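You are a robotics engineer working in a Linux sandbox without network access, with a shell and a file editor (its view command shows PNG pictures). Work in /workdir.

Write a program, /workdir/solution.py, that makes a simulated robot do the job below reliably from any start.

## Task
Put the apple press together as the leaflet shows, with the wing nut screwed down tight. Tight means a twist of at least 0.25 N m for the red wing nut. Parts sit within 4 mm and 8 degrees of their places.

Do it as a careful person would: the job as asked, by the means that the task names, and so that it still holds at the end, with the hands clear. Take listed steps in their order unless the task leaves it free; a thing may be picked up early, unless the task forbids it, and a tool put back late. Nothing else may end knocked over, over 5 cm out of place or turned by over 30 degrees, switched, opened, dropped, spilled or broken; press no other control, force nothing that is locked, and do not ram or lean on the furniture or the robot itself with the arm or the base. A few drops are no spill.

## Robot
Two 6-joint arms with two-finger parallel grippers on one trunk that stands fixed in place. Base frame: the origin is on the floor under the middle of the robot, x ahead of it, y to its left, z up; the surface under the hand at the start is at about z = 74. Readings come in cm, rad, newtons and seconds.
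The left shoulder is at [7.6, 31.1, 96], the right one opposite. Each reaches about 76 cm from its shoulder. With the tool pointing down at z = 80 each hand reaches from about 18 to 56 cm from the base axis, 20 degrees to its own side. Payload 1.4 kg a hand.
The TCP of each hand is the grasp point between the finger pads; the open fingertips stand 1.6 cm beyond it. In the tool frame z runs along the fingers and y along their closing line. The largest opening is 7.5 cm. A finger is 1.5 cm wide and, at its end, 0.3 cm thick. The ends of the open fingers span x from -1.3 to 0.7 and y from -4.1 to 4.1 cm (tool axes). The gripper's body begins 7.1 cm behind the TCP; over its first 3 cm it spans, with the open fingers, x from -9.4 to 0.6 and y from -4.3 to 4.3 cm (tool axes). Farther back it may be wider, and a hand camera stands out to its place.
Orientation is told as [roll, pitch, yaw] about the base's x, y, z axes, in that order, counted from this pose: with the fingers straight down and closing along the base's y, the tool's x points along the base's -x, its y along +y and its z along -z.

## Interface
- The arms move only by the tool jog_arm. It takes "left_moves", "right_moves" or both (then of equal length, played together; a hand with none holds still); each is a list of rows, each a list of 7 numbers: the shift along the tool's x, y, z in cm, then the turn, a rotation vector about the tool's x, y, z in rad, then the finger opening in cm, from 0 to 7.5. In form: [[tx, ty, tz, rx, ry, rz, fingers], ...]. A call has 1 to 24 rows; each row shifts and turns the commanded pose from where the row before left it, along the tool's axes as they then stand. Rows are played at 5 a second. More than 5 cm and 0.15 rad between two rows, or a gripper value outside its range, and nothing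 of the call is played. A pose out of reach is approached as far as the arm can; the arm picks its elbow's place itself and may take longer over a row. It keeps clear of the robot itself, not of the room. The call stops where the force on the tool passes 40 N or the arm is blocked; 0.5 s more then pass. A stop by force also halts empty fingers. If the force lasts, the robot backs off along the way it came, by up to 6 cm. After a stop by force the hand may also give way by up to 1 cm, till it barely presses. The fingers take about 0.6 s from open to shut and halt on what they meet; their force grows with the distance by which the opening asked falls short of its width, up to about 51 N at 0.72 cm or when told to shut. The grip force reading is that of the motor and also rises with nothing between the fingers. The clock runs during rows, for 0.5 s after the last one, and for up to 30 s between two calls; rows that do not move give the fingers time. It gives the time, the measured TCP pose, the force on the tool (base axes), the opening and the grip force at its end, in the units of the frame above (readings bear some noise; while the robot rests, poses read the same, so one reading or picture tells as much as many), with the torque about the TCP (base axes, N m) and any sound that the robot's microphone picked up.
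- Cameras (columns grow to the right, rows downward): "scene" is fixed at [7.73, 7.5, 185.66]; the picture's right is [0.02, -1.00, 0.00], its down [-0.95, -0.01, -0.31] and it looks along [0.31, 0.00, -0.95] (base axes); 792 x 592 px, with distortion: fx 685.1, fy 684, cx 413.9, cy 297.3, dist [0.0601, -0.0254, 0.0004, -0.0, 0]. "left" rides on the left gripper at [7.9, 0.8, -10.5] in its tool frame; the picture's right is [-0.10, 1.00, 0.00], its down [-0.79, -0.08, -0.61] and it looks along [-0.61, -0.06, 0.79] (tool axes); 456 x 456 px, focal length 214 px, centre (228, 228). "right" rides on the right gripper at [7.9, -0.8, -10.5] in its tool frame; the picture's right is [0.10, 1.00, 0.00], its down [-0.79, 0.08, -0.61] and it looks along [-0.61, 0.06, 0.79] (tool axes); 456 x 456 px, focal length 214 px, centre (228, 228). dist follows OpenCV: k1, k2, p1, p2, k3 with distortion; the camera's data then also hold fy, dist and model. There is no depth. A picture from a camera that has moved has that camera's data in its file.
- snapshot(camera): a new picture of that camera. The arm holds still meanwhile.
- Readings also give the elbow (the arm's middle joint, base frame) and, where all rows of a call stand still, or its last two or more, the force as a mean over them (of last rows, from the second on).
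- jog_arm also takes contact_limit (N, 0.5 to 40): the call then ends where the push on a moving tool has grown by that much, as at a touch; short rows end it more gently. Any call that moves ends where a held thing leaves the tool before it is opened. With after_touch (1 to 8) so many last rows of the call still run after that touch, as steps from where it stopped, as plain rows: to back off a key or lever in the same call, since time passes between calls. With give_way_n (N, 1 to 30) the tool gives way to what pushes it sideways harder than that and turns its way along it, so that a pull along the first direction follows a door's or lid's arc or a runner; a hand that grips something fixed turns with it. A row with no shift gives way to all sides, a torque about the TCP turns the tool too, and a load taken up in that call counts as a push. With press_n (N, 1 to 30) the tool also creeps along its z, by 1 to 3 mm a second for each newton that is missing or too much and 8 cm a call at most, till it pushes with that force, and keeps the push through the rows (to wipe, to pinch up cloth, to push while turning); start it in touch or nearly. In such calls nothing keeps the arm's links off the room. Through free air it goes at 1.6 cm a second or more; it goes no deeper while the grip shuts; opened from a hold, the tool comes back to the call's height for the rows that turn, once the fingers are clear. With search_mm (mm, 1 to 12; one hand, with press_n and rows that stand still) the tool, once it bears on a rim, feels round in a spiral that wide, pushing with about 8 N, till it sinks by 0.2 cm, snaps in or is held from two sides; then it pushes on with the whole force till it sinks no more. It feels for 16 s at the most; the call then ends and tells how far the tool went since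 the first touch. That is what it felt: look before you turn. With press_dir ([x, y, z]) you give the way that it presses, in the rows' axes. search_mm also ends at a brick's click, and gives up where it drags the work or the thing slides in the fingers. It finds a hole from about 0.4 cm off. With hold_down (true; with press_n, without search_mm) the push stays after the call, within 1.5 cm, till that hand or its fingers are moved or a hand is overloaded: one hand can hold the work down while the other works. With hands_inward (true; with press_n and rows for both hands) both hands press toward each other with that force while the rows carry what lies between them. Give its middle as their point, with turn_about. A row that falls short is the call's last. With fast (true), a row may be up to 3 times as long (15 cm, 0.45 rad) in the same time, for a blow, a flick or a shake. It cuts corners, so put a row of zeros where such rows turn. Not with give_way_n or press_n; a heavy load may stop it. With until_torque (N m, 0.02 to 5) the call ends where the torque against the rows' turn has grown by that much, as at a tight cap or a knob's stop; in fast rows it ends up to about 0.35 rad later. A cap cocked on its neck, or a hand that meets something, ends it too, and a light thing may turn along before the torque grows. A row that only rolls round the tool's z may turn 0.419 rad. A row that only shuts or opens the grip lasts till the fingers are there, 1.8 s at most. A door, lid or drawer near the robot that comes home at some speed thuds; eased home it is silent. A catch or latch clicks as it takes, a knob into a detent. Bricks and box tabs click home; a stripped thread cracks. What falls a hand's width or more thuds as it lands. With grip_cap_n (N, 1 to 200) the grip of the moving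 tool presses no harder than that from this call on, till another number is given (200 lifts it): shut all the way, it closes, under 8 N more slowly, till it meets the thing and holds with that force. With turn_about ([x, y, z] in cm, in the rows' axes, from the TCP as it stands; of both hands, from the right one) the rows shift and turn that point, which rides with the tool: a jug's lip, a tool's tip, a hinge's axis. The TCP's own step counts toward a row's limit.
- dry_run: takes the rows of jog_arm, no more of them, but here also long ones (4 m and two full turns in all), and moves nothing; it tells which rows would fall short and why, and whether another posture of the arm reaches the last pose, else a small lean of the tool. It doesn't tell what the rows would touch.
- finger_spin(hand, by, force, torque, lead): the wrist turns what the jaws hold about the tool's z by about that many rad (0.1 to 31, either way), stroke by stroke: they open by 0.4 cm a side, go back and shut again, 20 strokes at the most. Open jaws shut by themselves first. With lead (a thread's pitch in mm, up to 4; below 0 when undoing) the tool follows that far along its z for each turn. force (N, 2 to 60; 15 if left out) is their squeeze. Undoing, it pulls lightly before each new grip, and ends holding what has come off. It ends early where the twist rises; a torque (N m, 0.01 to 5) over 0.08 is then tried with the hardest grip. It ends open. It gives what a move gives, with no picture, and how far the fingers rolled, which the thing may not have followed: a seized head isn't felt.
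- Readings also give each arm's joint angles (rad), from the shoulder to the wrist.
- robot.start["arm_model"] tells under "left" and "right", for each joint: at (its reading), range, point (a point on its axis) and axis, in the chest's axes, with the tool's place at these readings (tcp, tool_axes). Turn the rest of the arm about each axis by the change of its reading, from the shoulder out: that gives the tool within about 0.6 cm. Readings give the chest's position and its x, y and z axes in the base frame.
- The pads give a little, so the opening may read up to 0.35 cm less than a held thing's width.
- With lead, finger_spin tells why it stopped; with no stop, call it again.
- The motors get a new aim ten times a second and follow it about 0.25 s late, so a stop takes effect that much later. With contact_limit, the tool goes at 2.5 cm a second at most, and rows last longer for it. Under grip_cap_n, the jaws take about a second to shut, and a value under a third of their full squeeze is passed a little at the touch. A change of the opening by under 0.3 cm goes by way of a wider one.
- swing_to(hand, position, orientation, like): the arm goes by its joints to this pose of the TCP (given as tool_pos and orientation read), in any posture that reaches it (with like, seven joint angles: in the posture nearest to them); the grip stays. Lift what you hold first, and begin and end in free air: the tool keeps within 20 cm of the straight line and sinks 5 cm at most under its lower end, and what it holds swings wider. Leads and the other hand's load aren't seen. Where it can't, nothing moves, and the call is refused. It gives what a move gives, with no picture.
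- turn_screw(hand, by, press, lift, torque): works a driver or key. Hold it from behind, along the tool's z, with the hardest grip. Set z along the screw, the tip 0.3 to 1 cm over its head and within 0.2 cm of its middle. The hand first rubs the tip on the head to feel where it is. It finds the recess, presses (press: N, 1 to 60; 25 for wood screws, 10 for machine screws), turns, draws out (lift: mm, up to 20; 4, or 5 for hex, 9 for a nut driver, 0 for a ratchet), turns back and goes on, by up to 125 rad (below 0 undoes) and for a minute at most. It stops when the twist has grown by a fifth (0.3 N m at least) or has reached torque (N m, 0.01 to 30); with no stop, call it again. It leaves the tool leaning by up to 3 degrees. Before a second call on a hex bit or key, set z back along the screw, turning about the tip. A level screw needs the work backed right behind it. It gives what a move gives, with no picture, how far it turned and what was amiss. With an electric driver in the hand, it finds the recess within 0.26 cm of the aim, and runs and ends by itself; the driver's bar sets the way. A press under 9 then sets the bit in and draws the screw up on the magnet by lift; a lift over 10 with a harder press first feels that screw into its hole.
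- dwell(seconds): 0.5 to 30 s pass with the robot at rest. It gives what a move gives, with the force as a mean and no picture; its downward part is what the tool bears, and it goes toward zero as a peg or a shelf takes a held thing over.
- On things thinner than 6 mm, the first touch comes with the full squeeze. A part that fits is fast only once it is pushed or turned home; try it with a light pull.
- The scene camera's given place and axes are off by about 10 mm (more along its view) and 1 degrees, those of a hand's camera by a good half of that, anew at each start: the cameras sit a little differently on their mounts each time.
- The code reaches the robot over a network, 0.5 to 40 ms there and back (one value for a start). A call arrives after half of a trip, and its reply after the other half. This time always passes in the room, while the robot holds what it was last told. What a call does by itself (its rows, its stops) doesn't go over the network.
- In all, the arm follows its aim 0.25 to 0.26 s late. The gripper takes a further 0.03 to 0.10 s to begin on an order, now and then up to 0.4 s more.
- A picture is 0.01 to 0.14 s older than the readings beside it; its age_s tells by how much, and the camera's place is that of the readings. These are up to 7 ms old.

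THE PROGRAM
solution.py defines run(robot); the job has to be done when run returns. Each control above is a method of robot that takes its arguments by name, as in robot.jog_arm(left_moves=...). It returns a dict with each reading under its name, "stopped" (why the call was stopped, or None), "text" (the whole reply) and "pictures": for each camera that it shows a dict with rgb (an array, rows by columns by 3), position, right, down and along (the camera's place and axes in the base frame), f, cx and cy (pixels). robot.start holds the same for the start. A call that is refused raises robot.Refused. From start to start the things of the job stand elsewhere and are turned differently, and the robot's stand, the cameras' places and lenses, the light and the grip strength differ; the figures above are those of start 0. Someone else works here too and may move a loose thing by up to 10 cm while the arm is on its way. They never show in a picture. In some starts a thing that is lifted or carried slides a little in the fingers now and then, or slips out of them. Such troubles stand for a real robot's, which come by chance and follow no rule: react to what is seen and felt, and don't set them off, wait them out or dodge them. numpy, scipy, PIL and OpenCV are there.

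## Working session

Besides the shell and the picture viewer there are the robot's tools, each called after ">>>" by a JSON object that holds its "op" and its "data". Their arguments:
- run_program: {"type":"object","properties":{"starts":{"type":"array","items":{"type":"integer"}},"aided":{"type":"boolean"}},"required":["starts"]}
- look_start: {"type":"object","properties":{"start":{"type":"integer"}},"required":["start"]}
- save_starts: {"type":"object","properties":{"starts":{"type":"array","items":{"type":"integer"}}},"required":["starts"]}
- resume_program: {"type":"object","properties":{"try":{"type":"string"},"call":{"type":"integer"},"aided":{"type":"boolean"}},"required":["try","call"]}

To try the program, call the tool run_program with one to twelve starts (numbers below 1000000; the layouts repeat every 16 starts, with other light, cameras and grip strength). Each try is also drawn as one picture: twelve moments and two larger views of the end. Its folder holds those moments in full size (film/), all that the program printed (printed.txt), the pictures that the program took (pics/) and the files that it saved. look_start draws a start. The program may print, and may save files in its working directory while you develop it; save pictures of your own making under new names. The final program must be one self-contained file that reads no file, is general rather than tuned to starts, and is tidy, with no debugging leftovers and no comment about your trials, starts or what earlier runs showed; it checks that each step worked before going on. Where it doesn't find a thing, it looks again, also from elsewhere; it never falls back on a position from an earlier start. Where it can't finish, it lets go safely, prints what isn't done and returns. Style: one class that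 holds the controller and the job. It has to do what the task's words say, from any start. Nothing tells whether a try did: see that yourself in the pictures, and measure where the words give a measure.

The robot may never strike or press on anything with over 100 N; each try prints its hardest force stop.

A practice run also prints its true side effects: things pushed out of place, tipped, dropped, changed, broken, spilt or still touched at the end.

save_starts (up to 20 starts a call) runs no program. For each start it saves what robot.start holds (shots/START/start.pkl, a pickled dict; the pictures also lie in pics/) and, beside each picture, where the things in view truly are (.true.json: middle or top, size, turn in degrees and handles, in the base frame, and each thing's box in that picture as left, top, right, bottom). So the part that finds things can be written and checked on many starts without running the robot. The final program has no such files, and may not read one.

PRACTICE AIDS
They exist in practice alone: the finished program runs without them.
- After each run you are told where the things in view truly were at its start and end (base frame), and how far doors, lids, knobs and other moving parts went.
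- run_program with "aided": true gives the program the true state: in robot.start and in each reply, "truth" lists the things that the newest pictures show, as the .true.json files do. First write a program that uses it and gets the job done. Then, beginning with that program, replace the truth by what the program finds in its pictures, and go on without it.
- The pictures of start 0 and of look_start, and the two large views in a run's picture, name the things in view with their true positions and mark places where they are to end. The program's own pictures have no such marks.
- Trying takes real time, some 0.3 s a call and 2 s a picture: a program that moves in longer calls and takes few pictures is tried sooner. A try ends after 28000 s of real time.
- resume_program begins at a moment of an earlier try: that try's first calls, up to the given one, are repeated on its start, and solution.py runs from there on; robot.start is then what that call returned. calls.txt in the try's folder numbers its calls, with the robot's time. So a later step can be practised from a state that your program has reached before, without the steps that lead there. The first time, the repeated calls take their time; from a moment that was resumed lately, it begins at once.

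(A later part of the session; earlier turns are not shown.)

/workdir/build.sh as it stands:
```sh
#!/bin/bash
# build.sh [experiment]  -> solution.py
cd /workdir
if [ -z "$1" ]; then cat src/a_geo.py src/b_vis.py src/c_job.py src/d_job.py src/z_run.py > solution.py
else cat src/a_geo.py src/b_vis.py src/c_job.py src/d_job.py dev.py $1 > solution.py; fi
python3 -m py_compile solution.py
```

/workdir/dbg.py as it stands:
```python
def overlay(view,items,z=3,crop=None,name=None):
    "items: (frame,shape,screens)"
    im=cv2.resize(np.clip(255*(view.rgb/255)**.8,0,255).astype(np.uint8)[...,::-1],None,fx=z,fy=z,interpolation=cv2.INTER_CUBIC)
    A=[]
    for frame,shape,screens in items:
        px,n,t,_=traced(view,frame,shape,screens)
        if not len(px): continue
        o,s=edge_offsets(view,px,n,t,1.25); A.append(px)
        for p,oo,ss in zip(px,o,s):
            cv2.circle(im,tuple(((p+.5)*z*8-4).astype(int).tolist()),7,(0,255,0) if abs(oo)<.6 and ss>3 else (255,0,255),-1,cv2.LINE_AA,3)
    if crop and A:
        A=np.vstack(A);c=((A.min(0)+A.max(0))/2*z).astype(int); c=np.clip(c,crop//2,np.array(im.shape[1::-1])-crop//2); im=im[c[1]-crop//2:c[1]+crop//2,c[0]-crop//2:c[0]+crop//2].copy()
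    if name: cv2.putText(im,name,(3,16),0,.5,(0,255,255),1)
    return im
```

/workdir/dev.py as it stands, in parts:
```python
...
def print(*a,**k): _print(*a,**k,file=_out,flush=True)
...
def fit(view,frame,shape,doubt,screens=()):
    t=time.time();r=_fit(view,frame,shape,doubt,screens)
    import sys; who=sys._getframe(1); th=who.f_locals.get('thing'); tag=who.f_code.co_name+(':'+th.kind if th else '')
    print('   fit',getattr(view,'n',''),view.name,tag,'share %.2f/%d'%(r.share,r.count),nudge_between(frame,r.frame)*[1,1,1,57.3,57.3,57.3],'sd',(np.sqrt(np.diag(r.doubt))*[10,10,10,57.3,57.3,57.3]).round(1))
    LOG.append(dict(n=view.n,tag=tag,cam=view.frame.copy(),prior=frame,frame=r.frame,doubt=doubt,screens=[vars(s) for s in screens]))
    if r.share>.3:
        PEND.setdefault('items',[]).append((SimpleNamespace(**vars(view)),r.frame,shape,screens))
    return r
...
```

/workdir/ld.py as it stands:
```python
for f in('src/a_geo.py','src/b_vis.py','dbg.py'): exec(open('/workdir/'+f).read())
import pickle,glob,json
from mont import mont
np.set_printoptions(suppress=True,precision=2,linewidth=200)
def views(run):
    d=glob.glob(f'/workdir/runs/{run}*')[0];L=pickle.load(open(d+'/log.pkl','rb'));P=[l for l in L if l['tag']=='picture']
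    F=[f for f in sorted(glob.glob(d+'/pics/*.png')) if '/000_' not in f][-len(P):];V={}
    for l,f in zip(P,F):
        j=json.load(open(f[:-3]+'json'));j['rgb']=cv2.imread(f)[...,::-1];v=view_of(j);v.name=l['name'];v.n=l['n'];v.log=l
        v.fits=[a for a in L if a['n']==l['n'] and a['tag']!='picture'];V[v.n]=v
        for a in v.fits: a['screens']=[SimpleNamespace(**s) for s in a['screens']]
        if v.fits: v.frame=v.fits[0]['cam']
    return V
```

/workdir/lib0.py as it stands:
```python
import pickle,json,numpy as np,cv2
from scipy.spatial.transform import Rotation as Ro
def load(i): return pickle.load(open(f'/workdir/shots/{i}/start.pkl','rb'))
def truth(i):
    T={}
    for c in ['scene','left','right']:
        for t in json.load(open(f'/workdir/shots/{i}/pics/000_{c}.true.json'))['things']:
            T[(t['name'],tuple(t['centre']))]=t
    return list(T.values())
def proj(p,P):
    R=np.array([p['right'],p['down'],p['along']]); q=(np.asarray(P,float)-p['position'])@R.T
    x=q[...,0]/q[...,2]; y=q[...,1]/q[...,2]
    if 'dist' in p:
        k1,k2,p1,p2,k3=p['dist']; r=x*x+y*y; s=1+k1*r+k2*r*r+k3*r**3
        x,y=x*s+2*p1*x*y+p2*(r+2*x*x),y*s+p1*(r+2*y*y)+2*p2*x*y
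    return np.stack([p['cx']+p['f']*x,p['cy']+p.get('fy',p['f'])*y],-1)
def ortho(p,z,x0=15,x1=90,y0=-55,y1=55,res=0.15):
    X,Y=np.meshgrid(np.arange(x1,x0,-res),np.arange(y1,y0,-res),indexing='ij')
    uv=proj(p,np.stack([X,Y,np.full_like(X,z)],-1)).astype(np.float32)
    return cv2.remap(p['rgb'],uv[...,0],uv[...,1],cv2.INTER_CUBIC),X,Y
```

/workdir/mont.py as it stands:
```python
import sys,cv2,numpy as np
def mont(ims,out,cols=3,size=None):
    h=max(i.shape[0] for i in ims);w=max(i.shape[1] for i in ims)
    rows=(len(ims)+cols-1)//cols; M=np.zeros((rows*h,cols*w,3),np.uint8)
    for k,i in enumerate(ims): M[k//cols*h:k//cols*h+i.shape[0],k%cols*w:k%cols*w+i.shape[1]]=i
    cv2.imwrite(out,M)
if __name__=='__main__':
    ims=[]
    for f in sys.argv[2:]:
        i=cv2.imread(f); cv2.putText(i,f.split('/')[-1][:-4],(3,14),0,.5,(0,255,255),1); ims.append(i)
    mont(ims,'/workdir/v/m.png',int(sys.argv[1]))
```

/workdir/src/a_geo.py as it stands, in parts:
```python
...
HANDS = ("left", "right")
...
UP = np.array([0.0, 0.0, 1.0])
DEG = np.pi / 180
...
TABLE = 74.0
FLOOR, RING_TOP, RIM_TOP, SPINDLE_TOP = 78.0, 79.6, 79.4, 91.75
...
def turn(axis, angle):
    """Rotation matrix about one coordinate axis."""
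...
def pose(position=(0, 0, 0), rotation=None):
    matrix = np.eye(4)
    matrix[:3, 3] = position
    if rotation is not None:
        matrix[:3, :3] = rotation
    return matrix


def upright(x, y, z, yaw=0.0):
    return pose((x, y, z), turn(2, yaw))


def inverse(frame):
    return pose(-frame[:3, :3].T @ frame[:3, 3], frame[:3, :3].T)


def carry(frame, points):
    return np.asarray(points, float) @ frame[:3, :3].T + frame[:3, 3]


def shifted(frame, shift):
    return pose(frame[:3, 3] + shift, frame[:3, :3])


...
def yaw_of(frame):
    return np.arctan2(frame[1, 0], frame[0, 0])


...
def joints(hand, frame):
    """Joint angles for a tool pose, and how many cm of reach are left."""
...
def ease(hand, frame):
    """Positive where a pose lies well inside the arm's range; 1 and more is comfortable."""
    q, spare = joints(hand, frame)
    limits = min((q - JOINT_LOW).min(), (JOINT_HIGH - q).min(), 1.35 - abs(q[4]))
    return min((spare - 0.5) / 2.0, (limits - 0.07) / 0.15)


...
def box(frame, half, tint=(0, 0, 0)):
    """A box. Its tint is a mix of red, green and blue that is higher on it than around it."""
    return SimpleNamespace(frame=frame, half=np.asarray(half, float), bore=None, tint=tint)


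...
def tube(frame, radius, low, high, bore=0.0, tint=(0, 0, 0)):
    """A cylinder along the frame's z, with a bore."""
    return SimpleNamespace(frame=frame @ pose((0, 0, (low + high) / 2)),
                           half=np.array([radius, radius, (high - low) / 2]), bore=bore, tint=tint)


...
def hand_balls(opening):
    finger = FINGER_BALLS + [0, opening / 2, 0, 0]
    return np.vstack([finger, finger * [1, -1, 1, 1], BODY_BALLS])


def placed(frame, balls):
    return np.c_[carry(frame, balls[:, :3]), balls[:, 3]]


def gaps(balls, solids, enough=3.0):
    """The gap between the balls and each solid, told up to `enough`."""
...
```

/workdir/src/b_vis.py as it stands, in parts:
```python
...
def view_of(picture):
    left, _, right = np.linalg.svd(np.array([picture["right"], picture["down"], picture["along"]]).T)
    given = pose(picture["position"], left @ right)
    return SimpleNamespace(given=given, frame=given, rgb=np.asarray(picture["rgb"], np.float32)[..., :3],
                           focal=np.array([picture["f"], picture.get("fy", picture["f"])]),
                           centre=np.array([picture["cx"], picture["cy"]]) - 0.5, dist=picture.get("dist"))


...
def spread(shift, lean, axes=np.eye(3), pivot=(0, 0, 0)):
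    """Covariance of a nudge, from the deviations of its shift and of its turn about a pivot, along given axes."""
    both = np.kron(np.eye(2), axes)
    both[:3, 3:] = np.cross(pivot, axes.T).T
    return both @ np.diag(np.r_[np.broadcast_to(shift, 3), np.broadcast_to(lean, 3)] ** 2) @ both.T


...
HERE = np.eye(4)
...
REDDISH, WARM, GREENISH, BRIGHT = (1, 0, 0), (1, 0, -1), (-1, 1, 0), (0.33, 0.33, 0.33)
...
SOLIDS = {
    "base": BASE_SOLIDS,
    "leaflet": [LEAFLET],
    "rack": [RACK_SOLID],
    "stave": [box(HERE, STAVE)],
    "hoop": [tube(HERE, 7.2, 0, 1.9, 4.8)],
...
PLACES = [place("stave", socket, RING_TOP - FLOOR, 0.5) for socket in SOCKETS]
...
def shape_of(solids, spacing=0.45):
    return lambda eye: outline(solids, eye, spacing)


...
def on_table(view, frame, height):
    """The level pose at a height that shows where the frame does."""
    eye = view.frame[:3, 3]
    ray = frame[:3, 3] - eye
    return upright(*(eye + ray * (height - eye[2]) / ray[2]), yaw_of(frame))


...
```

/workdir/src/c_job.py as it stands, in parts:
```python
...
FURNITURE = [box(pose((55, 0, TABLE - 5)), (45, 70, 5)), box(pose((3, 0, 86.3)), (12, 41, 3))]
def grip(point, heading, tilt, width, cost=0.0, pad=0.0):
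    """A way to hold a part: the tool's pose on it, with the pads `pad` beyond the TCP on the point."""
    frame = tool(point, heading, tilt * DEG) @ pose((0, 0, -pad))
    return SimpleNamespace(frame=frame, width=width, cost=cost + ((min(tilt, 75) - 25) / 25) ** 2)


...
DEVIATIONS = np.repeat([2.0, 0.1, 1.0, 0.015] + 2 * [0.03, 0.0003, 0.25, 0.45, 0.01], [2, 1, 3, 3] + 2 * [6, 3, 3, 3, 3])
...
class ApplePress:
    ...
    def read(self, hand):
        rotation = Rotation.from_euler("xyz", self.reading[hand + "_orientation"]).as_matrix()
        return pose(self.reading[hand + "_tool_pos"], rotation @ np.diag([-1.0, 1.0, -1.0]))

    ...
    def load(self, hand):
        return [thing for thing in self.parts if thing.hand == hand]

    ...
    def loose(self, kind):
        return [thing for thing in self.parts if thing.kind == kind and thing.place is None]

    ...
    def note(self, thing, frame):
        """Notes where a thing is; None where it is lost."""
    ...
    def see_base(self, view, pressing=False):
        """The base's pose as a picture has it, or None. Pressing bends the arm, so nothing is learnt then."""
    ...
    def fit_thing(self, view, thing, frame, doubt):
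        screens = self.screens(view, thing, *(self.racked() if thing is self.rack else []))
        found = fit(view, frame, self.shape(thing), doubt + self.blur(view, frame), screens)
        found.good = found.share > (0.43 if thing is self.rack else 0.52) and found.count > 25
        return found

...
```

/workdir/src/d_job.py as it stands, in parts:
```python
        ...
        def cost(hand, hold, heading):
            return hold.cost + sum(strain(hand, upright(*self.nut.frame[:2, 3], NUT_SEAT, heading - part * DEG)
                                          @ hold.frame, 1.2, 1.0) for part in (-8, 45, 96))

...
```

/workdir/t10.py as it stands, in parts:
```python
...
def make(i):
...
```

View /workdir/v/m.png

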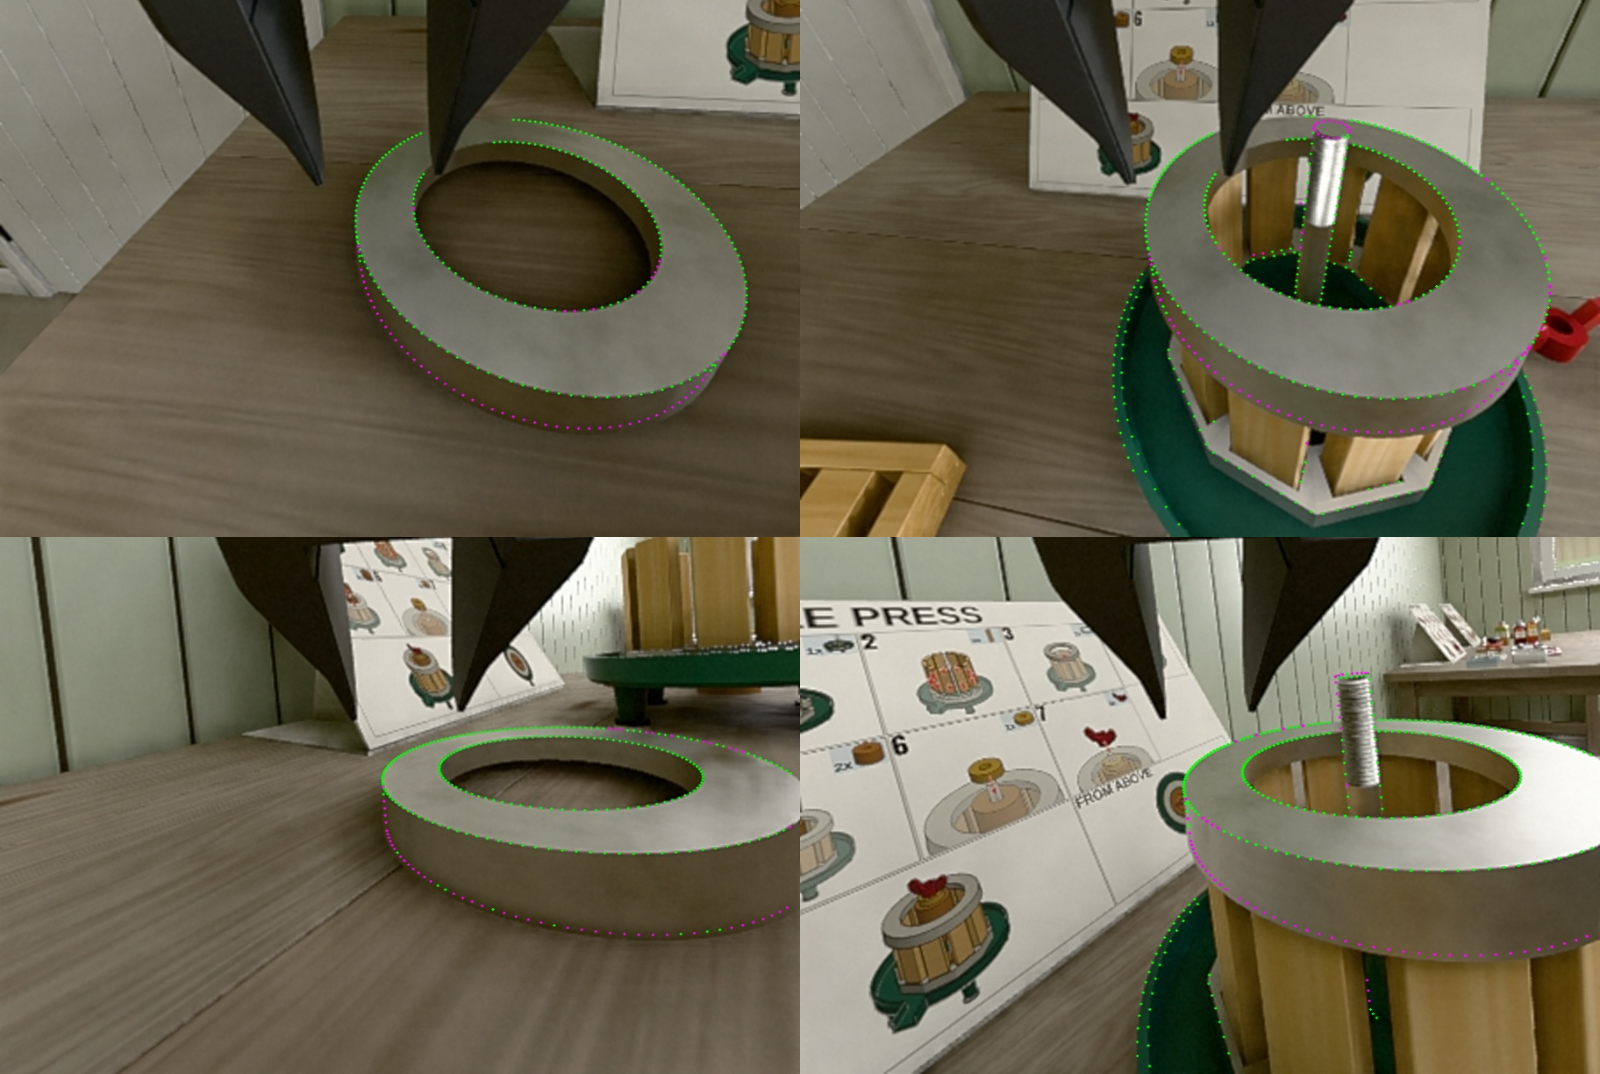

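```bash
cd /workdir && cat > t12.py <<'P'
exec(open('ld.py').read())
cases=[('020_start3',619),('020_start3',651),('020_start3',676),('020_start4',433),('020_start4',439),('020_start3',625),('020_start3',590),('020_start4',399),('020_start10',376),('020_start12',997)]
VV={r:views(r) for r in {c[0] for c in cases}}
for R,b,h in[(7.2,4.8,1.9),(7.1,4.73,1.9),(7.05,4.7,1.9),(7.0,4.67,1.9),(7.0,4.7,1.9),(7.05,4.75,1.9),(7.05,4.65,1.9)]:
    out=[]
    for r,n in cases:
        v=VV[r][n];a=[f for f in v.fits if 'hoop' in f['tag']][0];v.frame=a['cam']
        f=fit(v,a['frame'],shape_of([tube(HERE,R,0,h,b)],.3),spread(.3,.01),a['screens'])
        t=[t for t in v.log['truth'] or [] if 'hoop' in t['name']]
        bs=[x for x in v.fits if 'see_base' in x['tag']]
        out.append('%.2f %s'%(f.share,((f.frame[:3,3]+[0,0,.95]-t[0]['centre'])*10).round(0).astype(int) if t else ''))
    print(R,b,h,' | '.join(out))
P
OMP_NUM_THREADS=1 python3 t12.py
```

```text
7.2 4.8 1.9 0.20 [-3  4 -9] | 0.24 [9 8 8] | 0.50 [ 5  3 -5] | 0.73 [-1 -4 -2] | 0.71 [ 1  1 -2] | 0.19 [1 5 1] | 0.22 [ 3 13  1] | 0.75 [ 0 -1 -3] | 0.74 [-1 -1 -2] | 0.19 [-1 -3 -2]
7.1 4.73 1.9 0.17 [ 2  2 -2] | 0.24 [8 8 9] | 0.63 [ 5  2 -3] | 0.73 [-2 -2 -1] | 0.70 [-1  1 -1] | 0.24 [ 2  0 -9] | 0.18 [-1  6 -3] | 0.75 [-1  1 -2] | 0.72 [-3 -1  0] | 0.23 [-7 -2 -4]
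7.05 4.7 1.9 0.20 [-5  3 -7] | 0.23 [7 8 9] | 0.74 [ 4  2 -3] | 0.74 [-2 -1  0] | 0.72 [-1  0 -1] | 0.21 [ 0 -2 -5] | 0.22 [ 0 13 -2] | 0.77 [-1  2 -2] | 0.73 [-4 -1  1] | 0.21 [-6 -1 -4]
7.0 4.67 1.9 0.22 [-3  8 -8] | 0.24 [ 6  7 10] | 0.75 [ 4  1 -2] | 0.75 [-3  0  0] | 0.73 [-2  0  0] | 0.21 [-1  2 -8] | 0.22 [-1 14 -1] | 0.77 [-2  3 -2] | 0.73 [-4  0  2] | 0.20 [-5 -1  2]
7.0 4.7 1.9 0.21 [-3  8 -8] | 0.27 [ 6  7 10] | 0.75 [ 4  1 -3] | 0.75 [-2 -1  0] | 0.75 [-2  0  0] | 0.20 [-1  1 -7] | 0.23 [-1 13 -1] | 0.79 [-1  2 -2] | 0.75 [-4  0  2] | 0.21 [-7 -1 -3]
7.05 4.75 1.9 0.21 [ 0  5 -9] | 0.28 [ 7  8 10] | 0.74 [ 5  2 -3] | 0.73 [-2 -2 -1] | 0.75 [-1  0 -1] | 0.21 [-2  7 -8] | 0.17 [ 0  6 -4] | 0.79 [-1  1 -2] | 0.76 [-3 -1  1] | 0.21 [-6 -1 -4]
7.05 4.65 1.9 0.17 [ 2  2 -2] | 0.24 [ 6  7 10] | 0.58 [ 3  1 -2] | 0.76 [-3  1  0] | 0.70 [-4 -1  1] | 0.20 [ 1  0 -8] | 0.17 [ 0  6 -4] | 0.74 [-2  4 -1] | 0.62 [-4  0  1] | 0.20 [-4 -1  0]
```

```bash
cd /workdir && ls runs/020_start3/pics | wc -l; ls runs/020_start3/raw | wc -l; cat > ld.py <<'P'
for f in('src/a_geo.py','src/b_vis.py','dbg.py'): exec(open('/workdir/'+f).read())
import pickle,glob,json
from mont import mont
np.set_printoptions(suppress=True,precision=2,linewidth=200)
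def views(run):
    d=glob.glob(f'/workdir/runs/{run}*')[0];L=pickle.load(open(d+'/log.pkl','rb'));P=[l for l in L if l['tag']=='picture'];V={}
    J={n:json.load(open(sorted(glob.glob(d+f'/pics/*_{n}.json'))[0])) for n in('scene','left','right') if glob.glob(d+f'/pics/*_{n}.json')}
    for l in P:
        j=dict(J[l['name']]);j['rgb']=cv2.imread(d+'/raw/%03d_%s.png'%(l['n'],l['name']))[...,::-1];v=view_of(j);v.given=v.frame=l['given'];v.name=l['name'];v.n=l['n'];v.log=l
        v.fits=[a for a in L if a['n']==l['n'] and a['tag']!='picture'];V[v.n]=v
        for a in v.fits: a['screens']=[SimpleNamespace(**s) for s in a['screens']]
        if v.fits: v.frame=v.fits[0]['cam']
    return V
P
cat > t12.py <<'P'
exec(open('ld.py').read())
cases=[('020_start3',619),('020_start3',651),('020_start3',676),('020_start4',433),('020_start10',376),('020_start12',997)]
BT={'020_start3':(49.5,-3.5),'020_start4':(59.5,-3.5),'020_start10':(44.5,-3.5),'020_start12':(44.5,-3.5)}
VV={r:views(r) for r in {c[0] for c in cases}}
for R,b,h in[(7.2,4.8,1.9),(7.1,4.75,1.9),(7.1,4.8,1.9),(7.05,4.75,1.9),(7.0,4.7,1.9),(7.0,4.75,1.9),(7.0,4.8,1.9),(6.95,4.7,1.9)]:
    out=[]
    for r,n in cases:
        v=VV[r][n];a=[f for f in v.fits if 'hoop' in f['tag']][0];bs=[x for x in v.fits if 'see_base' in x['tag']][0]
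        v.frame=a['cam'];base=a['cam']@inverse(bs['cam'])@bs['frame']
        f=fit(v,a['frame'],shape_of([tube(HERE,R,0,h,b)],.3),spread(.3,.01),a['screens'])
        t=[t for t in v.log['truth'] or [] if 'hoop' in t['name']]
        rel=carry(inverse(base),f.frame[:3,3])+[*BT[r],RING_TOP+.95]
        out.append('%.2f %s'%(f.share,((rel-t[0]['centre'])*10).round(1)))
    print(R,b,h,' | '.join(out))
P
OMP_NUM_THREADS=1 python3 t12.py
```

```text
262
128
7.2 4.8 1.9 0.73 [ 1.8 -0.6 -1.2] | 0.64 [ 1.3  1.  -0.7] | 0.71 [ 1.5  1.6 -0.9] | 0.73 [ 0.7 -2.2 -1.3] | 0.74 [ 1.7 -0.5 -1.5] | 0.70 [ 1.9 -0.5 -1.3]
7.1 4.75 1.9 0.74 [ 0.2 -0.3  0.2] | 0.67 [-0.1  0.4  0.5] | 0.74 [0.6 0.2 0.3] | 0.74 [ 0.  -0.4 -0.7] | 0.74 [ 0.3 -0.1  0. ] | 0.70 [0.5 0.3 0.3]
7.1 4.8 1.9 0.71 [ 0.6 -0.4 -0.2] | 0.68 [0.3 0.6 0.1] | 0.74 [ 0.8  0.6 -0.1] | 0.73 [ 0.5 -1.3 -1. ] | 0.75 [ 0.6 -0.2 -0.4] | 0.64 [ 0.7  0.2 -0.1]
7.05 4.75 1.9 0.73 [-0.4 -0.2  0.6] | 0.69 [-0.7  0.2  0.9] | 0.76 [ 0.2 -0.4  0.7] | 0.73 [-0.   0.  -0.6] | 0.76 [-0.3  0.1  0.6] | 0.67 [-0.   0.6  0.8]
7.0 4.7 1.9 0.74 [-1.3 -0.   1.5] | 0.69 [-1.7 -0.3  1.7] | 0.76 [-0.4 -1.3  1.5] | 0.75 [-0.5  1.4 -0.1] | 0.75 [-1.1  0.4  1.6] | 0.69 [-0.9  1.1  1.9]
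7.0 4.75 1.9 0.66 [-1.  -0.1  1.1] | 0.65 [-1.3 -0.1  1.4] | 0.74 [-0.2 -0.9  1.1] | 0.71 [-0.1  0.5 -0.4] | 0.73 [-0.9  0.2  1.1] | 0.59 [-0.8  1.   1.6]
7.0 4.8 1.9 0.61 [-1.  -0.2  1. ] | 0.56 [-1.4 -0.2  1.3] | 0.62 [-0.2 -0.9  1. ] | 0.65 [ 0.3  0.  -0.6] | 0.65 [-0.8  0.1  0.9] | 0.54 [-0.8  1.   1.5]
6.95 4.7 1.9 0.70 [-2.   0.1  2. ] | 0.68 [-2.2 -0.6  2.1] | 0.76 [-0.8 -1.9  1.9] | 0.72 [-0.6  1.8  0. ] | 0.75 [-1.7  0.5  2.1] | 0.65 [-1.5  1.5  2.5]
```

```bash
cd /workdir && cat > t13.py <<'P'
exec(open('ld.py').read())
import sys
BT={'020_start3':(49.5,-3.5),'020_start4':(59.5,-3.5),'020_start10':(44.5,-3.5),'020_start12':(44.5,-3.5)}
VV={r:views(r) for r in BT}
MID={'plate':2.15,'spacer':1.75,'collar':.6,'nut':1.5,'hoop':.95,'stave':0}
def test(kind,variants):
  for name,solids in variants.items():
    E=[];S=[]
    for r,V in VV.items():
      for n,v in V.items():
        a=[f for f in v.fits if f['tag']=='see_load:'+kind];bs=[x for x in v.fits if 'see_base' in x['tag']]
        t=[t for t in v.log['truth'] or [] if kind in t['name']]
        if not a or not bs or not t: continue
        a=a[0];bs=bs[0];v.frame=a['cam'];base=a['cam']@inverse(bs['cam'])@bs['frame']
        f=fit(v,a['frame'],shape_of(solids,.3),spread(.2,.015),a['screens'])
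        if f.count<45: continue
        rel=carry(inverse(base),carry(f.frame,(0,0,MID[kind])))+[*BT[r],RING_TOP]
        t=min(t,key=lambda t:np.linalg.norm(rel-t['centre']));d=rel-t['centre']
        if np.linalg.norm(d)>1: continue
        w=f.frame[:3,3]-v.frame[:3,3];E.append(10*d@turn(2,np.arctan2(w[1],w[0])));S.append(f.share)
    E=np.array(E);print(kind,name,len(E),'share %.2f'%np.mean(S),'mean',E.mean(0),'sd',E.std(0),flush=True)
if sys.argv[1]=='a':
  test('plate',{(R,h):[tube(HERE,R,0,1.8,.65,WARM),tube(HERE,h,1.8,4.3,.65)] for R,h in[(4.5,2),(4.45,2),(4.4,2),(4.4,1.95),(4.45,1.95),(4.4,1.9)]})
  test('spacer',{(R,b):[tube(HERE,R,0,3.5,b,WARM)] for R,b in[(2.6,.65),(2.55,.65),(2.5,.65),(2.55,.7),(2.55,.75)]})
  test('collar',{(R,b):[tube(HERE,R,0,1.2,b,(0,1,-1))] for R,b in[(1.8,.65),(1.75,.65),(1.7,.65),(1.75,.7),(1.75,.75)]})
  test('nut',{0:SOLIDS['nut']})
else:
  test('stave',{h:[box(HERE,h)] for h in[(.6,1.4,5),(.58,1.38,4.98),(.56,1.36,4.96)]})
P
export OMP_NUM_THREADS=1; python3 t13.py a > o1.txt & python3 t13.py b > o2.txt; wait; cat o1.txt o2.txt
```

```text
plate (4.5, 2) 6 share 0.82 mean [-0.87  0.03  0.57] sd [0.34 0.32 0.3 ]
plate (4.45, 2) 6 share 0.81 mean [-1.88  0.01  1.17] sd [0.37 0.35 0.34]
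plate (4.4, 2) 6 share 0.73 mean [-2.85  0.01  1.85] sd [0.37 0.37 0.38]
plate (4.4, 1.95) 6 share 0.79 mean [-2.7   0.03  1.73] sd [0.33 0.36 0.43]
plate (4.45, 1.95) 6 share 0.81 mean [-1.48  0.03  0.89] sd [0.35 0.35 0.35]
plate (4.4, 1.9) 6 share 0.75 mean [-2.52  0.04  1.65] sd [0.37 0.36 0.41]
spacer (2.6, 0.65) 13 share 0.77 mean [-0.78 -0.11  0.38] sd [0.69 0.38 0.57]
spacer (2.55, 0.65) 13 share 0.73 mean [-1.76 -0.06  0.87] sd [0.82 0.38 0.61]
spacer (2.5, 0.65) 13 share 0.68 mean [-2.49  0.05  1.27] sd [0.92 0.46 0.65]
spacer (2.55, 0.7) 13 share 0.76 mean [-1.46 -0.09  0.77] sd [0.58 0.37 0.49]
spacer (2.55, 0.75) 13 share 0.71 mean [-1.15 -0.04  0.34] sd [0.54 0.43 0.26]
collar (1.8, 0.65) 4 share 0.79 mean [ 0.23 -0.12  0.17] sd [0.37 0.58 0.41]
collar (1.75, 0.65) 5 share 0.79 mean [-0.83 -0.08  0.63] sd [0.49 0.55 0.79]
collar (1.7, 0.65) 6 share 0.76 mean [-2.    0.1   1.24] sd [0.63 0.55 0.96]
collar (1.75, 0.7) 5 share 0.73 mean [-0.32 -0.04  0.16] sd [0.44 0.55 0.65]
collar (1.75, 0.75) 6 share 0.71 mean [-0.52  0.06  0.14] sd [0.76 0.6  0.73]
nut 0 4 share 0.64 mean [-1.03  0.16  0.59] sd [0.83 0.55 0.33]
stave (0.6, 1.4, 5) 56 share 0.82 mean [ 0.82 -0.05 -0.31] sd [1.36 0.57 0.97]
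stave (0.58, 1.38, 4.98) 43 share 0.83 mean [ 0.3  -0.1  -0.17] sd [1.35 0.6  1.09]
stave (0.56, 1.36, 4.96) 47 share 0.83 mean [ 0.12 -0.09 -0.02] sd [1.27 0.66 1.05]
```

```bash
cd /workdir && ls runs/020_start10; sed -n 40,62p runs/020_start10/calls.txt | cut -c1-200; awk '/^PICK 502/,0' runs/020_start10/dbg.txt | grep -v "fit " | cut -c1-150 | tail -32; grep -h swivel runs/020_start3/dbg.txt | tail -14; grep -h swivel runs/020_start12/dbg.txt | tail -14
```

```text
calls.txt
dbg.txt
film
film.png
log.pkl
ov
pics
printed.txt
raw
solution.py
state_0.pkl
state_10.pkl
state_11.pkl
state_12.pkl
state_13.pkl
state_14.pkl
state_15.pkl
state_end.pkl
state_screw.pkl
40 101.1 s jog_arm
41 102.0 s jog_arm
42 103.4 s jog_arm
43 105.5 s jog_arm
44 114.4 s jog_arm
45 116.6 s jog_arm
46 116.6 s snapshot
47 118.1 s jog_arm
48 119.3 s jog_arm
49 120.4 s jog_arm
50 121.6 s jog_arm
51 122.5 s jog_arm
52 123.5 s jog_arm
53 124.6 s jog_arm
54 125.7 s jog_arm
55 126.9 s jog_arm
56 128.0 s jog_arm
57 129.2 s jog_arm
58 130.1 s jog_arm
59 130.2 s snapshot
60 132.0 s jog_arm
61 133.8 s jog_arm
62 133.8 s snapshot
   nut True [44.29 -3.84 91.15] 80 [([44.5, -3.5, 92.5], 80.0, 0)]
   swivel 611 -91 True 2.42 0.1 [44.29 -3.84 91.15] 80
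   swivel 616 -90 True 5.95 0.1 [44.29 -3.84 91.11] -11
   swivel 621 -91 True 2.42 0.08 [44.29 -3.84 91.06] -100
   swivel 626 -91 True 5.95 0.13 [44.29 -3.84 91.02] 170
   nut True [44.29 -3.81 90.94] 79 [([44.5, -3.5, 92.4], 80.0, 0)]
   swivel 632 -91 True 2.42 0.09 [44.29 -3.81 90.94] 79
   swivel 637 -91 True 5.92 0.1 [44.29 -3.81 90.89] -10
   swivel 642 -91 True 2.42 0.16 [44.29 -3.81 90.85] -100
   swivel 647 -90 True 5.95 0.08 [44.29 -3.81 90.81] 169
   nut True [44.3  -3.84 90.74] 80 [([44.5, -3.5, 92.2], 81.0, 0)]
   swivel 653 -91 True 2.42 0.05 [44.3  -3.84 90.74] 80
   swivel 658 -90 True 5.95 0.02 [44.3  -3.84 90.7 ] -11
   swivel 663 -91 True 2.42 0.07 [44.3  -3.84 90.65] -100
   swivel 669 -91 True 5.95 0.12 [44.3  -3.84 90.61] 170
   nut True [44.3  -3.86 90.58] 79 [([44.5, -3.5, 92.0], 79.0, 0)]
   call 675 jog_arm stopped in row 20 (right hand): the torque grew by the amount asked; the commanded pose is now the measured one ['stopped in row 2
   swivel 675 -91 False 2.42 -0.05 [44.3  -3.86 90.58] 79
   swivel 676 -2 True 2.42 0.12 [44.3  -3.86 90.58] 79
   swivel 677 -2 True 2.42 0.37 [44.3  -3.86 90.58] 79
   swivel 678 -2 True 2.42 0.42 [44.3  -3.86 90.58] 79
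   swivel 679 -2 True 2.42 0.51 [44.3  -3.86 90.58] 79
   swivel 680 -2 True 2.42 0.5 [44.3  -3.86 90.58] 79
   swivel 681 -2 True 2.42 0.55 [44.3  -3.86 90.58] 79
  step True 670 s
DONE
KEPT end call 683
left q [0.12 0.06 0.42 0.57 0.31 0.74] sag [1.1  1.72 1.42] sh [ 0.09 -0.05  0.07] he [-0.19  0.32  0.43] [0.76 0.3  0.44]
right q [ 0.4  -0.28  0.61 -0.19 -1.11  0.04] sag [1.9  1.02 2.23] sh [-0.06 -0.04  0.17] he [ 0.7   0.38 -0.24] [ 0.26  0.28 -0.  ]
base [44.25 -3.51 79.6 ] 0.08247020755095907
real 1720 s sim 1135 s
  travel 685 right [ 24. -47. 104.] True 5.0s t=1141 off [ 0.1  -0.05 -0.09 -0.3  -0.09 -0.31]
   swivel 965 -91 True 2.42 0.11 [49.55 -3.28 90.56] -105
   swivel 972 -91 True 5.93 0.05 [49.54 -3.27 90.52] 165
   swivel 978 -91 False 2.42 0.0 [49.52 -3.39 90.53] 77
   swivel 979 -2 True 2.42 0.23 [49.52 -3.39 90.53] 77
   swivel 980 -2 True 2.42 0.39 [49.52 -3.39 90.53] 77
   swivel 981 -2 True 2.42 0.39 [49.52 -3.39 90.53] 77
   swivel 982 -2 True 2.42 0.46 [49.52 -3.39 90.53] 77
   swivel 983 -2 True 2.44 0.28 [49.52 -3.39 90.53] 77
   swivel 984 -2 True 2.44 0.29 [49.52 -3.39 90.53] 77
   swivel 985 -2 True 2.42 0.36 [49.52 -3.39 90.53] 77
   swivel 986 -2 True 2.42 0.33 [49.52 -3.39 90.53] 77
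   swivel 987 -2 True 2.44 0.32 [49.52 -3.39 90.53] 77
   swivel 988 -2 True 2.42 0.35 [49.52 -3.39 90.53] 77
   swivel 989 -2 True 2.42 0.56 [49.52 -3.39 90.53] 77
   swivel 1249 -92 True 5.96 0.03 [44.4  -3.62 90.86] 171
   swivel 1254 -92 True 2.44 0.16 [44.4  -3.62 90.82] 81
   swivel 1259 -91 True 5.96 0.07 [44.4  -3.62 90.77] -10
   swivel 1265 -92 True 2.44 0.1 [44.42 -3.61 90.7 ] -97
   swivel 1270 -93 True 5.96 0.12 [44.42 -3.61 90.66] 172
   swivel 1276 -92 True 2.44 0.08 [44.42 -3.61 90.61] 81
   swivel 1281 -91 False 5.96 -0.05 [44.42 -3.61 90.57] -10
   swivel 1282 -2 True 5.96 0.23 [44.42 -3.61 90.57] -10
   swivel 1283 -2 True 5.96 0.35 [44.42 -3.61 90.57] -10
   swivel 1284 -2 True 5.96 0.39 [44.42 -3.61 90.57] -10
   swivel 1285 -2 True 5.96 0.4 [44.42 -3.61 90.57] -10
   swivel 1286 -2 True 5.96 0.49 [44.42 -3.61 90.57] -10
   swivel 1287 -2 True 5.96 0.55 [44.42 -3.61 90.57] -10
   swivel 1288 -2 True 5.96 0.56 [44.42 -3.61 90.57] -10
```

>>> {"op": "look_start", "data": {"start": 15}}

```text
time: 0.0
left_tool_pos: [39.95, 29.91, 88.57]
left_orientation: [-0.007, -0.003, -0.004]
left_force: [-0.1, 0.1, 0.3]
left_ft_torque: [-0.03, 0.02, 0.0]
left_gripper_width: 7.51
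left_grip_force: 0.1
left_joint angles: [-0.002, 0.471, 0.0, 1.618, 1.049, 1.564, -0.005]
left_elbow: [19.98, 29.99, 119.5]
right_tool_pos: [40.0, -30.11, 88.45]
right_orientation: [-0.005, -0.007, 0.005]
right_force: [-1.3, 0.2, -0.3]
right_ft_torque: [0.0, 0.02, 0.04]
right_gripper_width: 7.51
right_grip_force: 0.0
right_joint angles: [0.0, 0.473, 0.0, 1.62, 1.044, 1.576, -0.005]
right_elbow: [19.98, -30.0, 119.5]
chest position: [-0.0, 0.01, 96.01]
chest axes: [[1.0, 0.0, 0.0], [0.0, 1.0, 0.0], [0.0, 0.0, 1.0]]
pictures: runs/021_start15/pics/000_scene.png, runs/021_start15/pics/000_right.png, runs/021_start15/pics/000_left.png
```

```bash
cd /workdir
python3 - <<'P'
from lib0 import truth
for i in range(16):
    print(i,[(t['name'].split()[-1][:4],round(t['centre'][0]),round(t['centre'][1])) for t in truth(i) if 'beech' not in t['name']])
P
```

```text
0 [('hoop', 57, 16), ('plat', 42, -25), ('bloc', 36, -36), ('bloc', 56, -20), ('coll', 32, -11), ('nut', 46, -44)]
1 [('hoop', 69, 38), ('plat', 65, -14), ('bloc', 45, -33), ('bloc', 55, -24), ('coll', 52, -16), ('nut', 64, -25)]
2 [('hoop', 58, 14), ('plat', 52, -44), ('bloc', 43, -25), ('bloc', 60, -31), ('coll', 42, -35), ('nut', 69, -35)]
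3 [('hoop', 53, 30), ('plat', 48, -36), ('bloc', 32, -23), ('bloc', 30, -10), ('coll', 36, -30), ('nut', 54, -19)]
4 [('hoop', 65, 20), ('plat', 69, -27), ('bloc', 47, -30), ('bloc', 59, -18), ('coll', 49, -19), ('nut', 40, -5)]
5 [('hoop', 64, 30), ('plat', 38, -21), ('bloc', 44, -31), ('bloc', 47, -40), ('coll', 61, -18), ('nut', 59, -25)]
6 [('hoop', 64, 42), ('plat', 48, -21), ('bloc', 40, -5), ('bloc', 66, -21), ('coll', 69, 19), ('nut', 56, -6)]
7 [('hoop', 57, 22), ('plat', 34, -26), ('bloc', 61, -39), ('bloc', 32, -10), ('coll', 46, -37), ('nut', 61, -30)]
8 [('hoop', 67, 22), ('plat', 56, -24), ('bloc', 44, -36), ('bloc', 71, -32), ('coll', 68, -22), ('base', 58, 2)]
9 [('hoop', 53, 32), ('plat', 37, -18), ('bloc', 32, -4), ('bloc', 56, -22), ('coll', 46, -32), ('nut', 48, -20)]
10 [('hoop', 52, 30), ('plat', 36, -26), ('bloc', 51, -23), ('bloc', 64, -33), ('coll', 46, 17), ('nut', 47, -36)]
11 [('hoop', 59, 39), ('plat', 44, -8), ('bloc', 46, -26), ('bloc', 45, -18), ('coll', 56, -10), ('nut', 53, -27)]
12 [('hoop', 49, 24), ('plat', 34, -25), ('bloc', 39, -44), ('bloc', 48, -25), ('coll', 24, -25), ('nut', 59, 4)]
13 [('hoop', 58, 32), ('plat', 38, -24), ('bloc', 62, -36), ('bloc', 33, -36), ('coll', 53, -26), ('stan', 30, 25)]
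14 [('hoop', 58, 19), ('plat', 43, -23), ('bloc', 75, -32), ('bloc', 63, -38), ('coll', 63, -21), ('nut', 32, -27)]
15 [('hoop', 55, 25), ('plat', 34, -21), ('bloc', 41, -39), ('bloc', 61, -32), ('coll', 63, 1), ('nut', 58, -20)]
```

View /workdir/runs/021_start15/pics/000_scene.png

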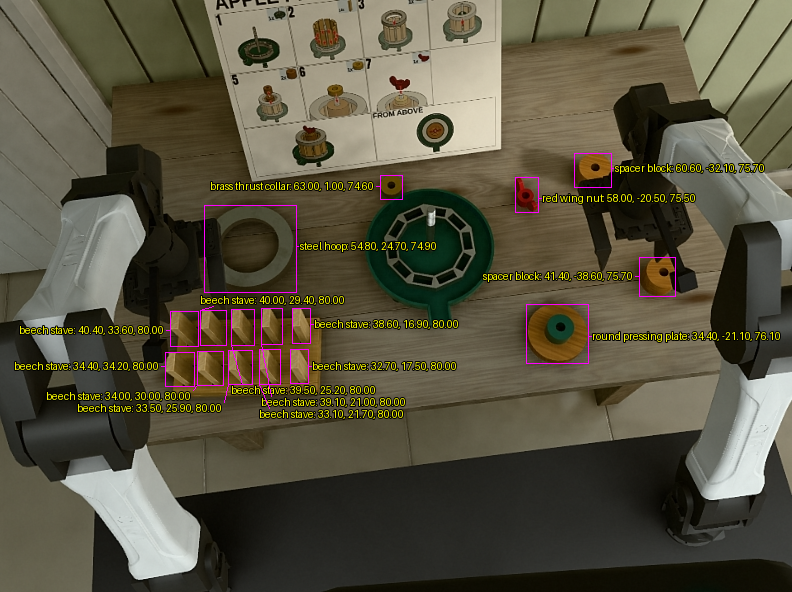

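```bash
cd /workdir && ./build.sh && cat > t14.py <<'P'
__name__='x';exec(open('t10.py').read())
j=make(15);v=view_of(j.reading['pictures']['scene']);v.name='scene'
DEVIATIONS[:3]=[.05,.05,.002];j.doubt=np.diag(DEVIATIONS**2);j.note(j.base,upright(49.5,-3.5,RING_TOP));j.first_base=j.base.frame
print(j.see_base(v) is not None,j.errors[:9])
th=j.loose('collar')[0]
for t in (j.leaflet,th):
    f=j.fit_thing(v,t,t.frame,spread((1.0, 1.0, 0.05), (0.003, 0.003, 0.03)));fr=on_table(v,f.frame,TABLE);print(t.kind,f.share,fr[:3,3],yaw_of(fr)/DEG)
    if t is j.leaflet: j.note(t,fr)
for built in (0,1):
  if built:
    for k,t in enumerate(j.parts[:14]): t.slot=None;t.place=k;t.frame=j.base.frame@PLACES[k].frame
  O=FURNITURE+j.solids(th);res=[]
  for h in HANDS:
    for hd,ti,ro in product(range(-110,111,5),range(15,66,5),range(-20,21,10)):
        f=pose(th.frame[:3,3]+.95*UP,turn(2,hd*DEG)@turn(0,ro*DEG)@turn(1,np.pi-ti*DEG))@pose((0,0,-1.1))
        e=min(ease(h,f),ease(h,shifted(f,3*UP)))
        if e<-.1: continue
        g=gaps(placed(f,hand_balls(3.6+1.0)),O[1:],2);res.append((g.min(),e,h,hd,ti,ro,g.argmin(),joints(h,f)[1]))
  res.sort(key=lambda r:-min(r[0],1))
  for r in [r for r in res if r[5]==0][:6]+res[:10]: print(built,np.round(r[:2],2),r[2:7],round(r[7],1))
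P
OMP_NUM_THREADS=1 python3 t14.py
```

```text
True [-0.  -0.   0.  -0.4 -0.6 -0.7  0.  -0.   0. ]
leaflet 0.7844375034385994 [67.7  2.9 74. ] 1.5344909106832287
collar 0.8697793941162494 [63.  1. 74.] 110.00022810341788
0 [0.7 0.7] ('left', -80, 65, 0, np.int64(16)) 1.9
0 [0.3 1.5] ('left', -75, 65, 0, np.int64(16)) 3.4
0 [0.2 0.3] ('left', -80, 60, 0, np.int64(16)) 1.1
0 [0.2 2.1] ('left', -70, 65, 0, np.int64(16)) 4.8
0 [ 0.1 -0.1] ('left', -75, 50, 0, np.int64(16)) 0.4
0 [0.  0.5] ('left', -70, 50, 0, np.int64(16)) 1.5
0 [1.  0.2] ('left', -90, 65, 10, np.int64(1)) 0.9
0 [0.7 0.1] ('left', -90, 60, 10, np.int64(1)) 0.6
0 [0.7 1.7] ('left', -60, 65, -20, np.int64(1)) 3.9
0 [0.7 0.7] ('left', -80, 65, 0, np.int64(16)) 1.9
0 [0.6 1.1] ('left', -85, 65, 10, np.int64(1)) 2.6
0 [0.6 1. ] ('left', -60, 60, -20, np.int64(16)) 2.5
0 [0.6 1. ] ('left', -65, 65, -20, np.int64(16)) 2.5
0 [0.5 0. ] ('left', -55, 50, -20, np.int64(1)) 0.5
0 [0.5 1.9] ('left', -65, 65, -10, np.int64(16)) 4.2
0 [0.4 0.8] ('left', -85, 60, 10, np.int64(1)) 2.2
1 [1.1 0.3] ('left', -80, 60, 0, np.int64(1)) 1.1
1 [1.2 0.7] ('left', -80, 65, 0, np.int64(1)) 1.9
1 [0.9 1.5] ('left', -75, 65, 0, np.int64(1)) 3.4
1 [0.8 1. ] ('left', -75, 60, 0, np.int64(1)) 2.5
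1 [0.7 0.5] ('left', -75, 55, 0, np.int64(1)) 1.5
1 [ 0.6 -0.1] ('left', -75, 50, 0, np.int64(1)) 0.4
1 [1.1 0.3] ('left', -80, 60, 0, np.int64(1)) 1.1
1 [1.2 0.7] ('left', -80, 65, 0, np.int64(1)) 1.9
1 [1.6 0.4] ('left', -75, 65, -10, np.int64(1)) 1.3
1 [1.2 0.6] ('left', -70, 60, -10, np.int64(1)) 1.6
1 [1.6 0.2] ('left', -70, 65, -20, np.int64(1)) 0.9
1 [1.3 1.2] ('left', -70, 65, -10, np.int64(1)) 2.9
1 [1.3 0.3] ('left', -65, 60, -20, np.int64(1)) 1.1
1 [1.2 1. ] ('left', -65, 65, -20, np.int64(1)) 2.5
1 [1.  0.2] ('left', -90, 65, 10, np.int64(1)) 0.9
1 [0.9 0.2] ('left', -60, 55, -20, np.int64(1)) 0.9
```

```bash
cd /workdir && sed -i 's/for built in (0,1)/for built in (1,)/; s/range(-110,111,5),range(15,66,5),range(-20,21,10)/np.arange(-100,101,2.5),range(15,66,5),range(-20,21,10)/; s/O\[1:\],2)/O,2);g[0]+=.4/' t14.py && OMP_NUM_THREADS=1 python3 t14.py
```

```text
True [-0.  -0.   0.  -0.4 -0.6 -0.7  0.  -0.   0. ]
leaflet 0.7844375034385994 [67.7  2.9 74. ] 1.5344909106832287
collar 0.8697793941162494 [63.  1. 74.] 110.00022810341788
1 [ 0.5 -0.1] ('left', np.float64(-75.0), 50, 0, np.int64(0)) 0.4
1 [0.4 0.2] ('left', np.float64(-72.5), 50, 0, np.int64(2)) 1.0
1 [0.2 0.5] ('left', np.float64(-70.0), 50, 0, np.int64(2)) 1.5
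1 [0.1 0. ] ('left', np.float64(-67.5), 45, 0, np.int64(2)) 0.7
1 [0.  0.7] ('left', np.float64(-67.5), 50, 0, np.int64(2)) 2.0
1 [-0.1  1. ] ('left', np.float64(-65.0), 50, 0, np.int64(2)) 2.5
1 [ 0.5 -0.1] ('left', np.float64(-75.0), 50, 0, np.int64(0)) 0.4
1 [0.4 0.2] ('left', np.float64(-72.5), 50, 0, np.int64(2)) 1.0
1 [0.2 0.5] ('left', np.float64(-70.0), 50, 0, np.int64(2)) 1.5
1 [0.1 0. ] ('left', np.float64(-67.5), 45, 0, np.int64(2)) 0.7
1 [ 0.1 -0.1] ('left', np.float64(-87.5), 50, 10, np.int64(0)) 0.4
1 [0.1 0.2] ('left', np.float64(-85.0), 50, 10, np.int64(0)) 1.1
1 [0.1 0.5] ('left', np.float64(-82.5), 50, 10, np.int64(0)) 1.6
1 [0.1 0.1] ('left', np.float64(-62.5), 50, -10, np.int64(0)) 0.8
1 [0.1 0.4] ('left', np.float64(-60.0), 50, -10, np.int64(0)) 1.3
1 [0.  0.7] ('left', np.float64(-67.5), 50, 0, np.int64(2)) 2.0
```

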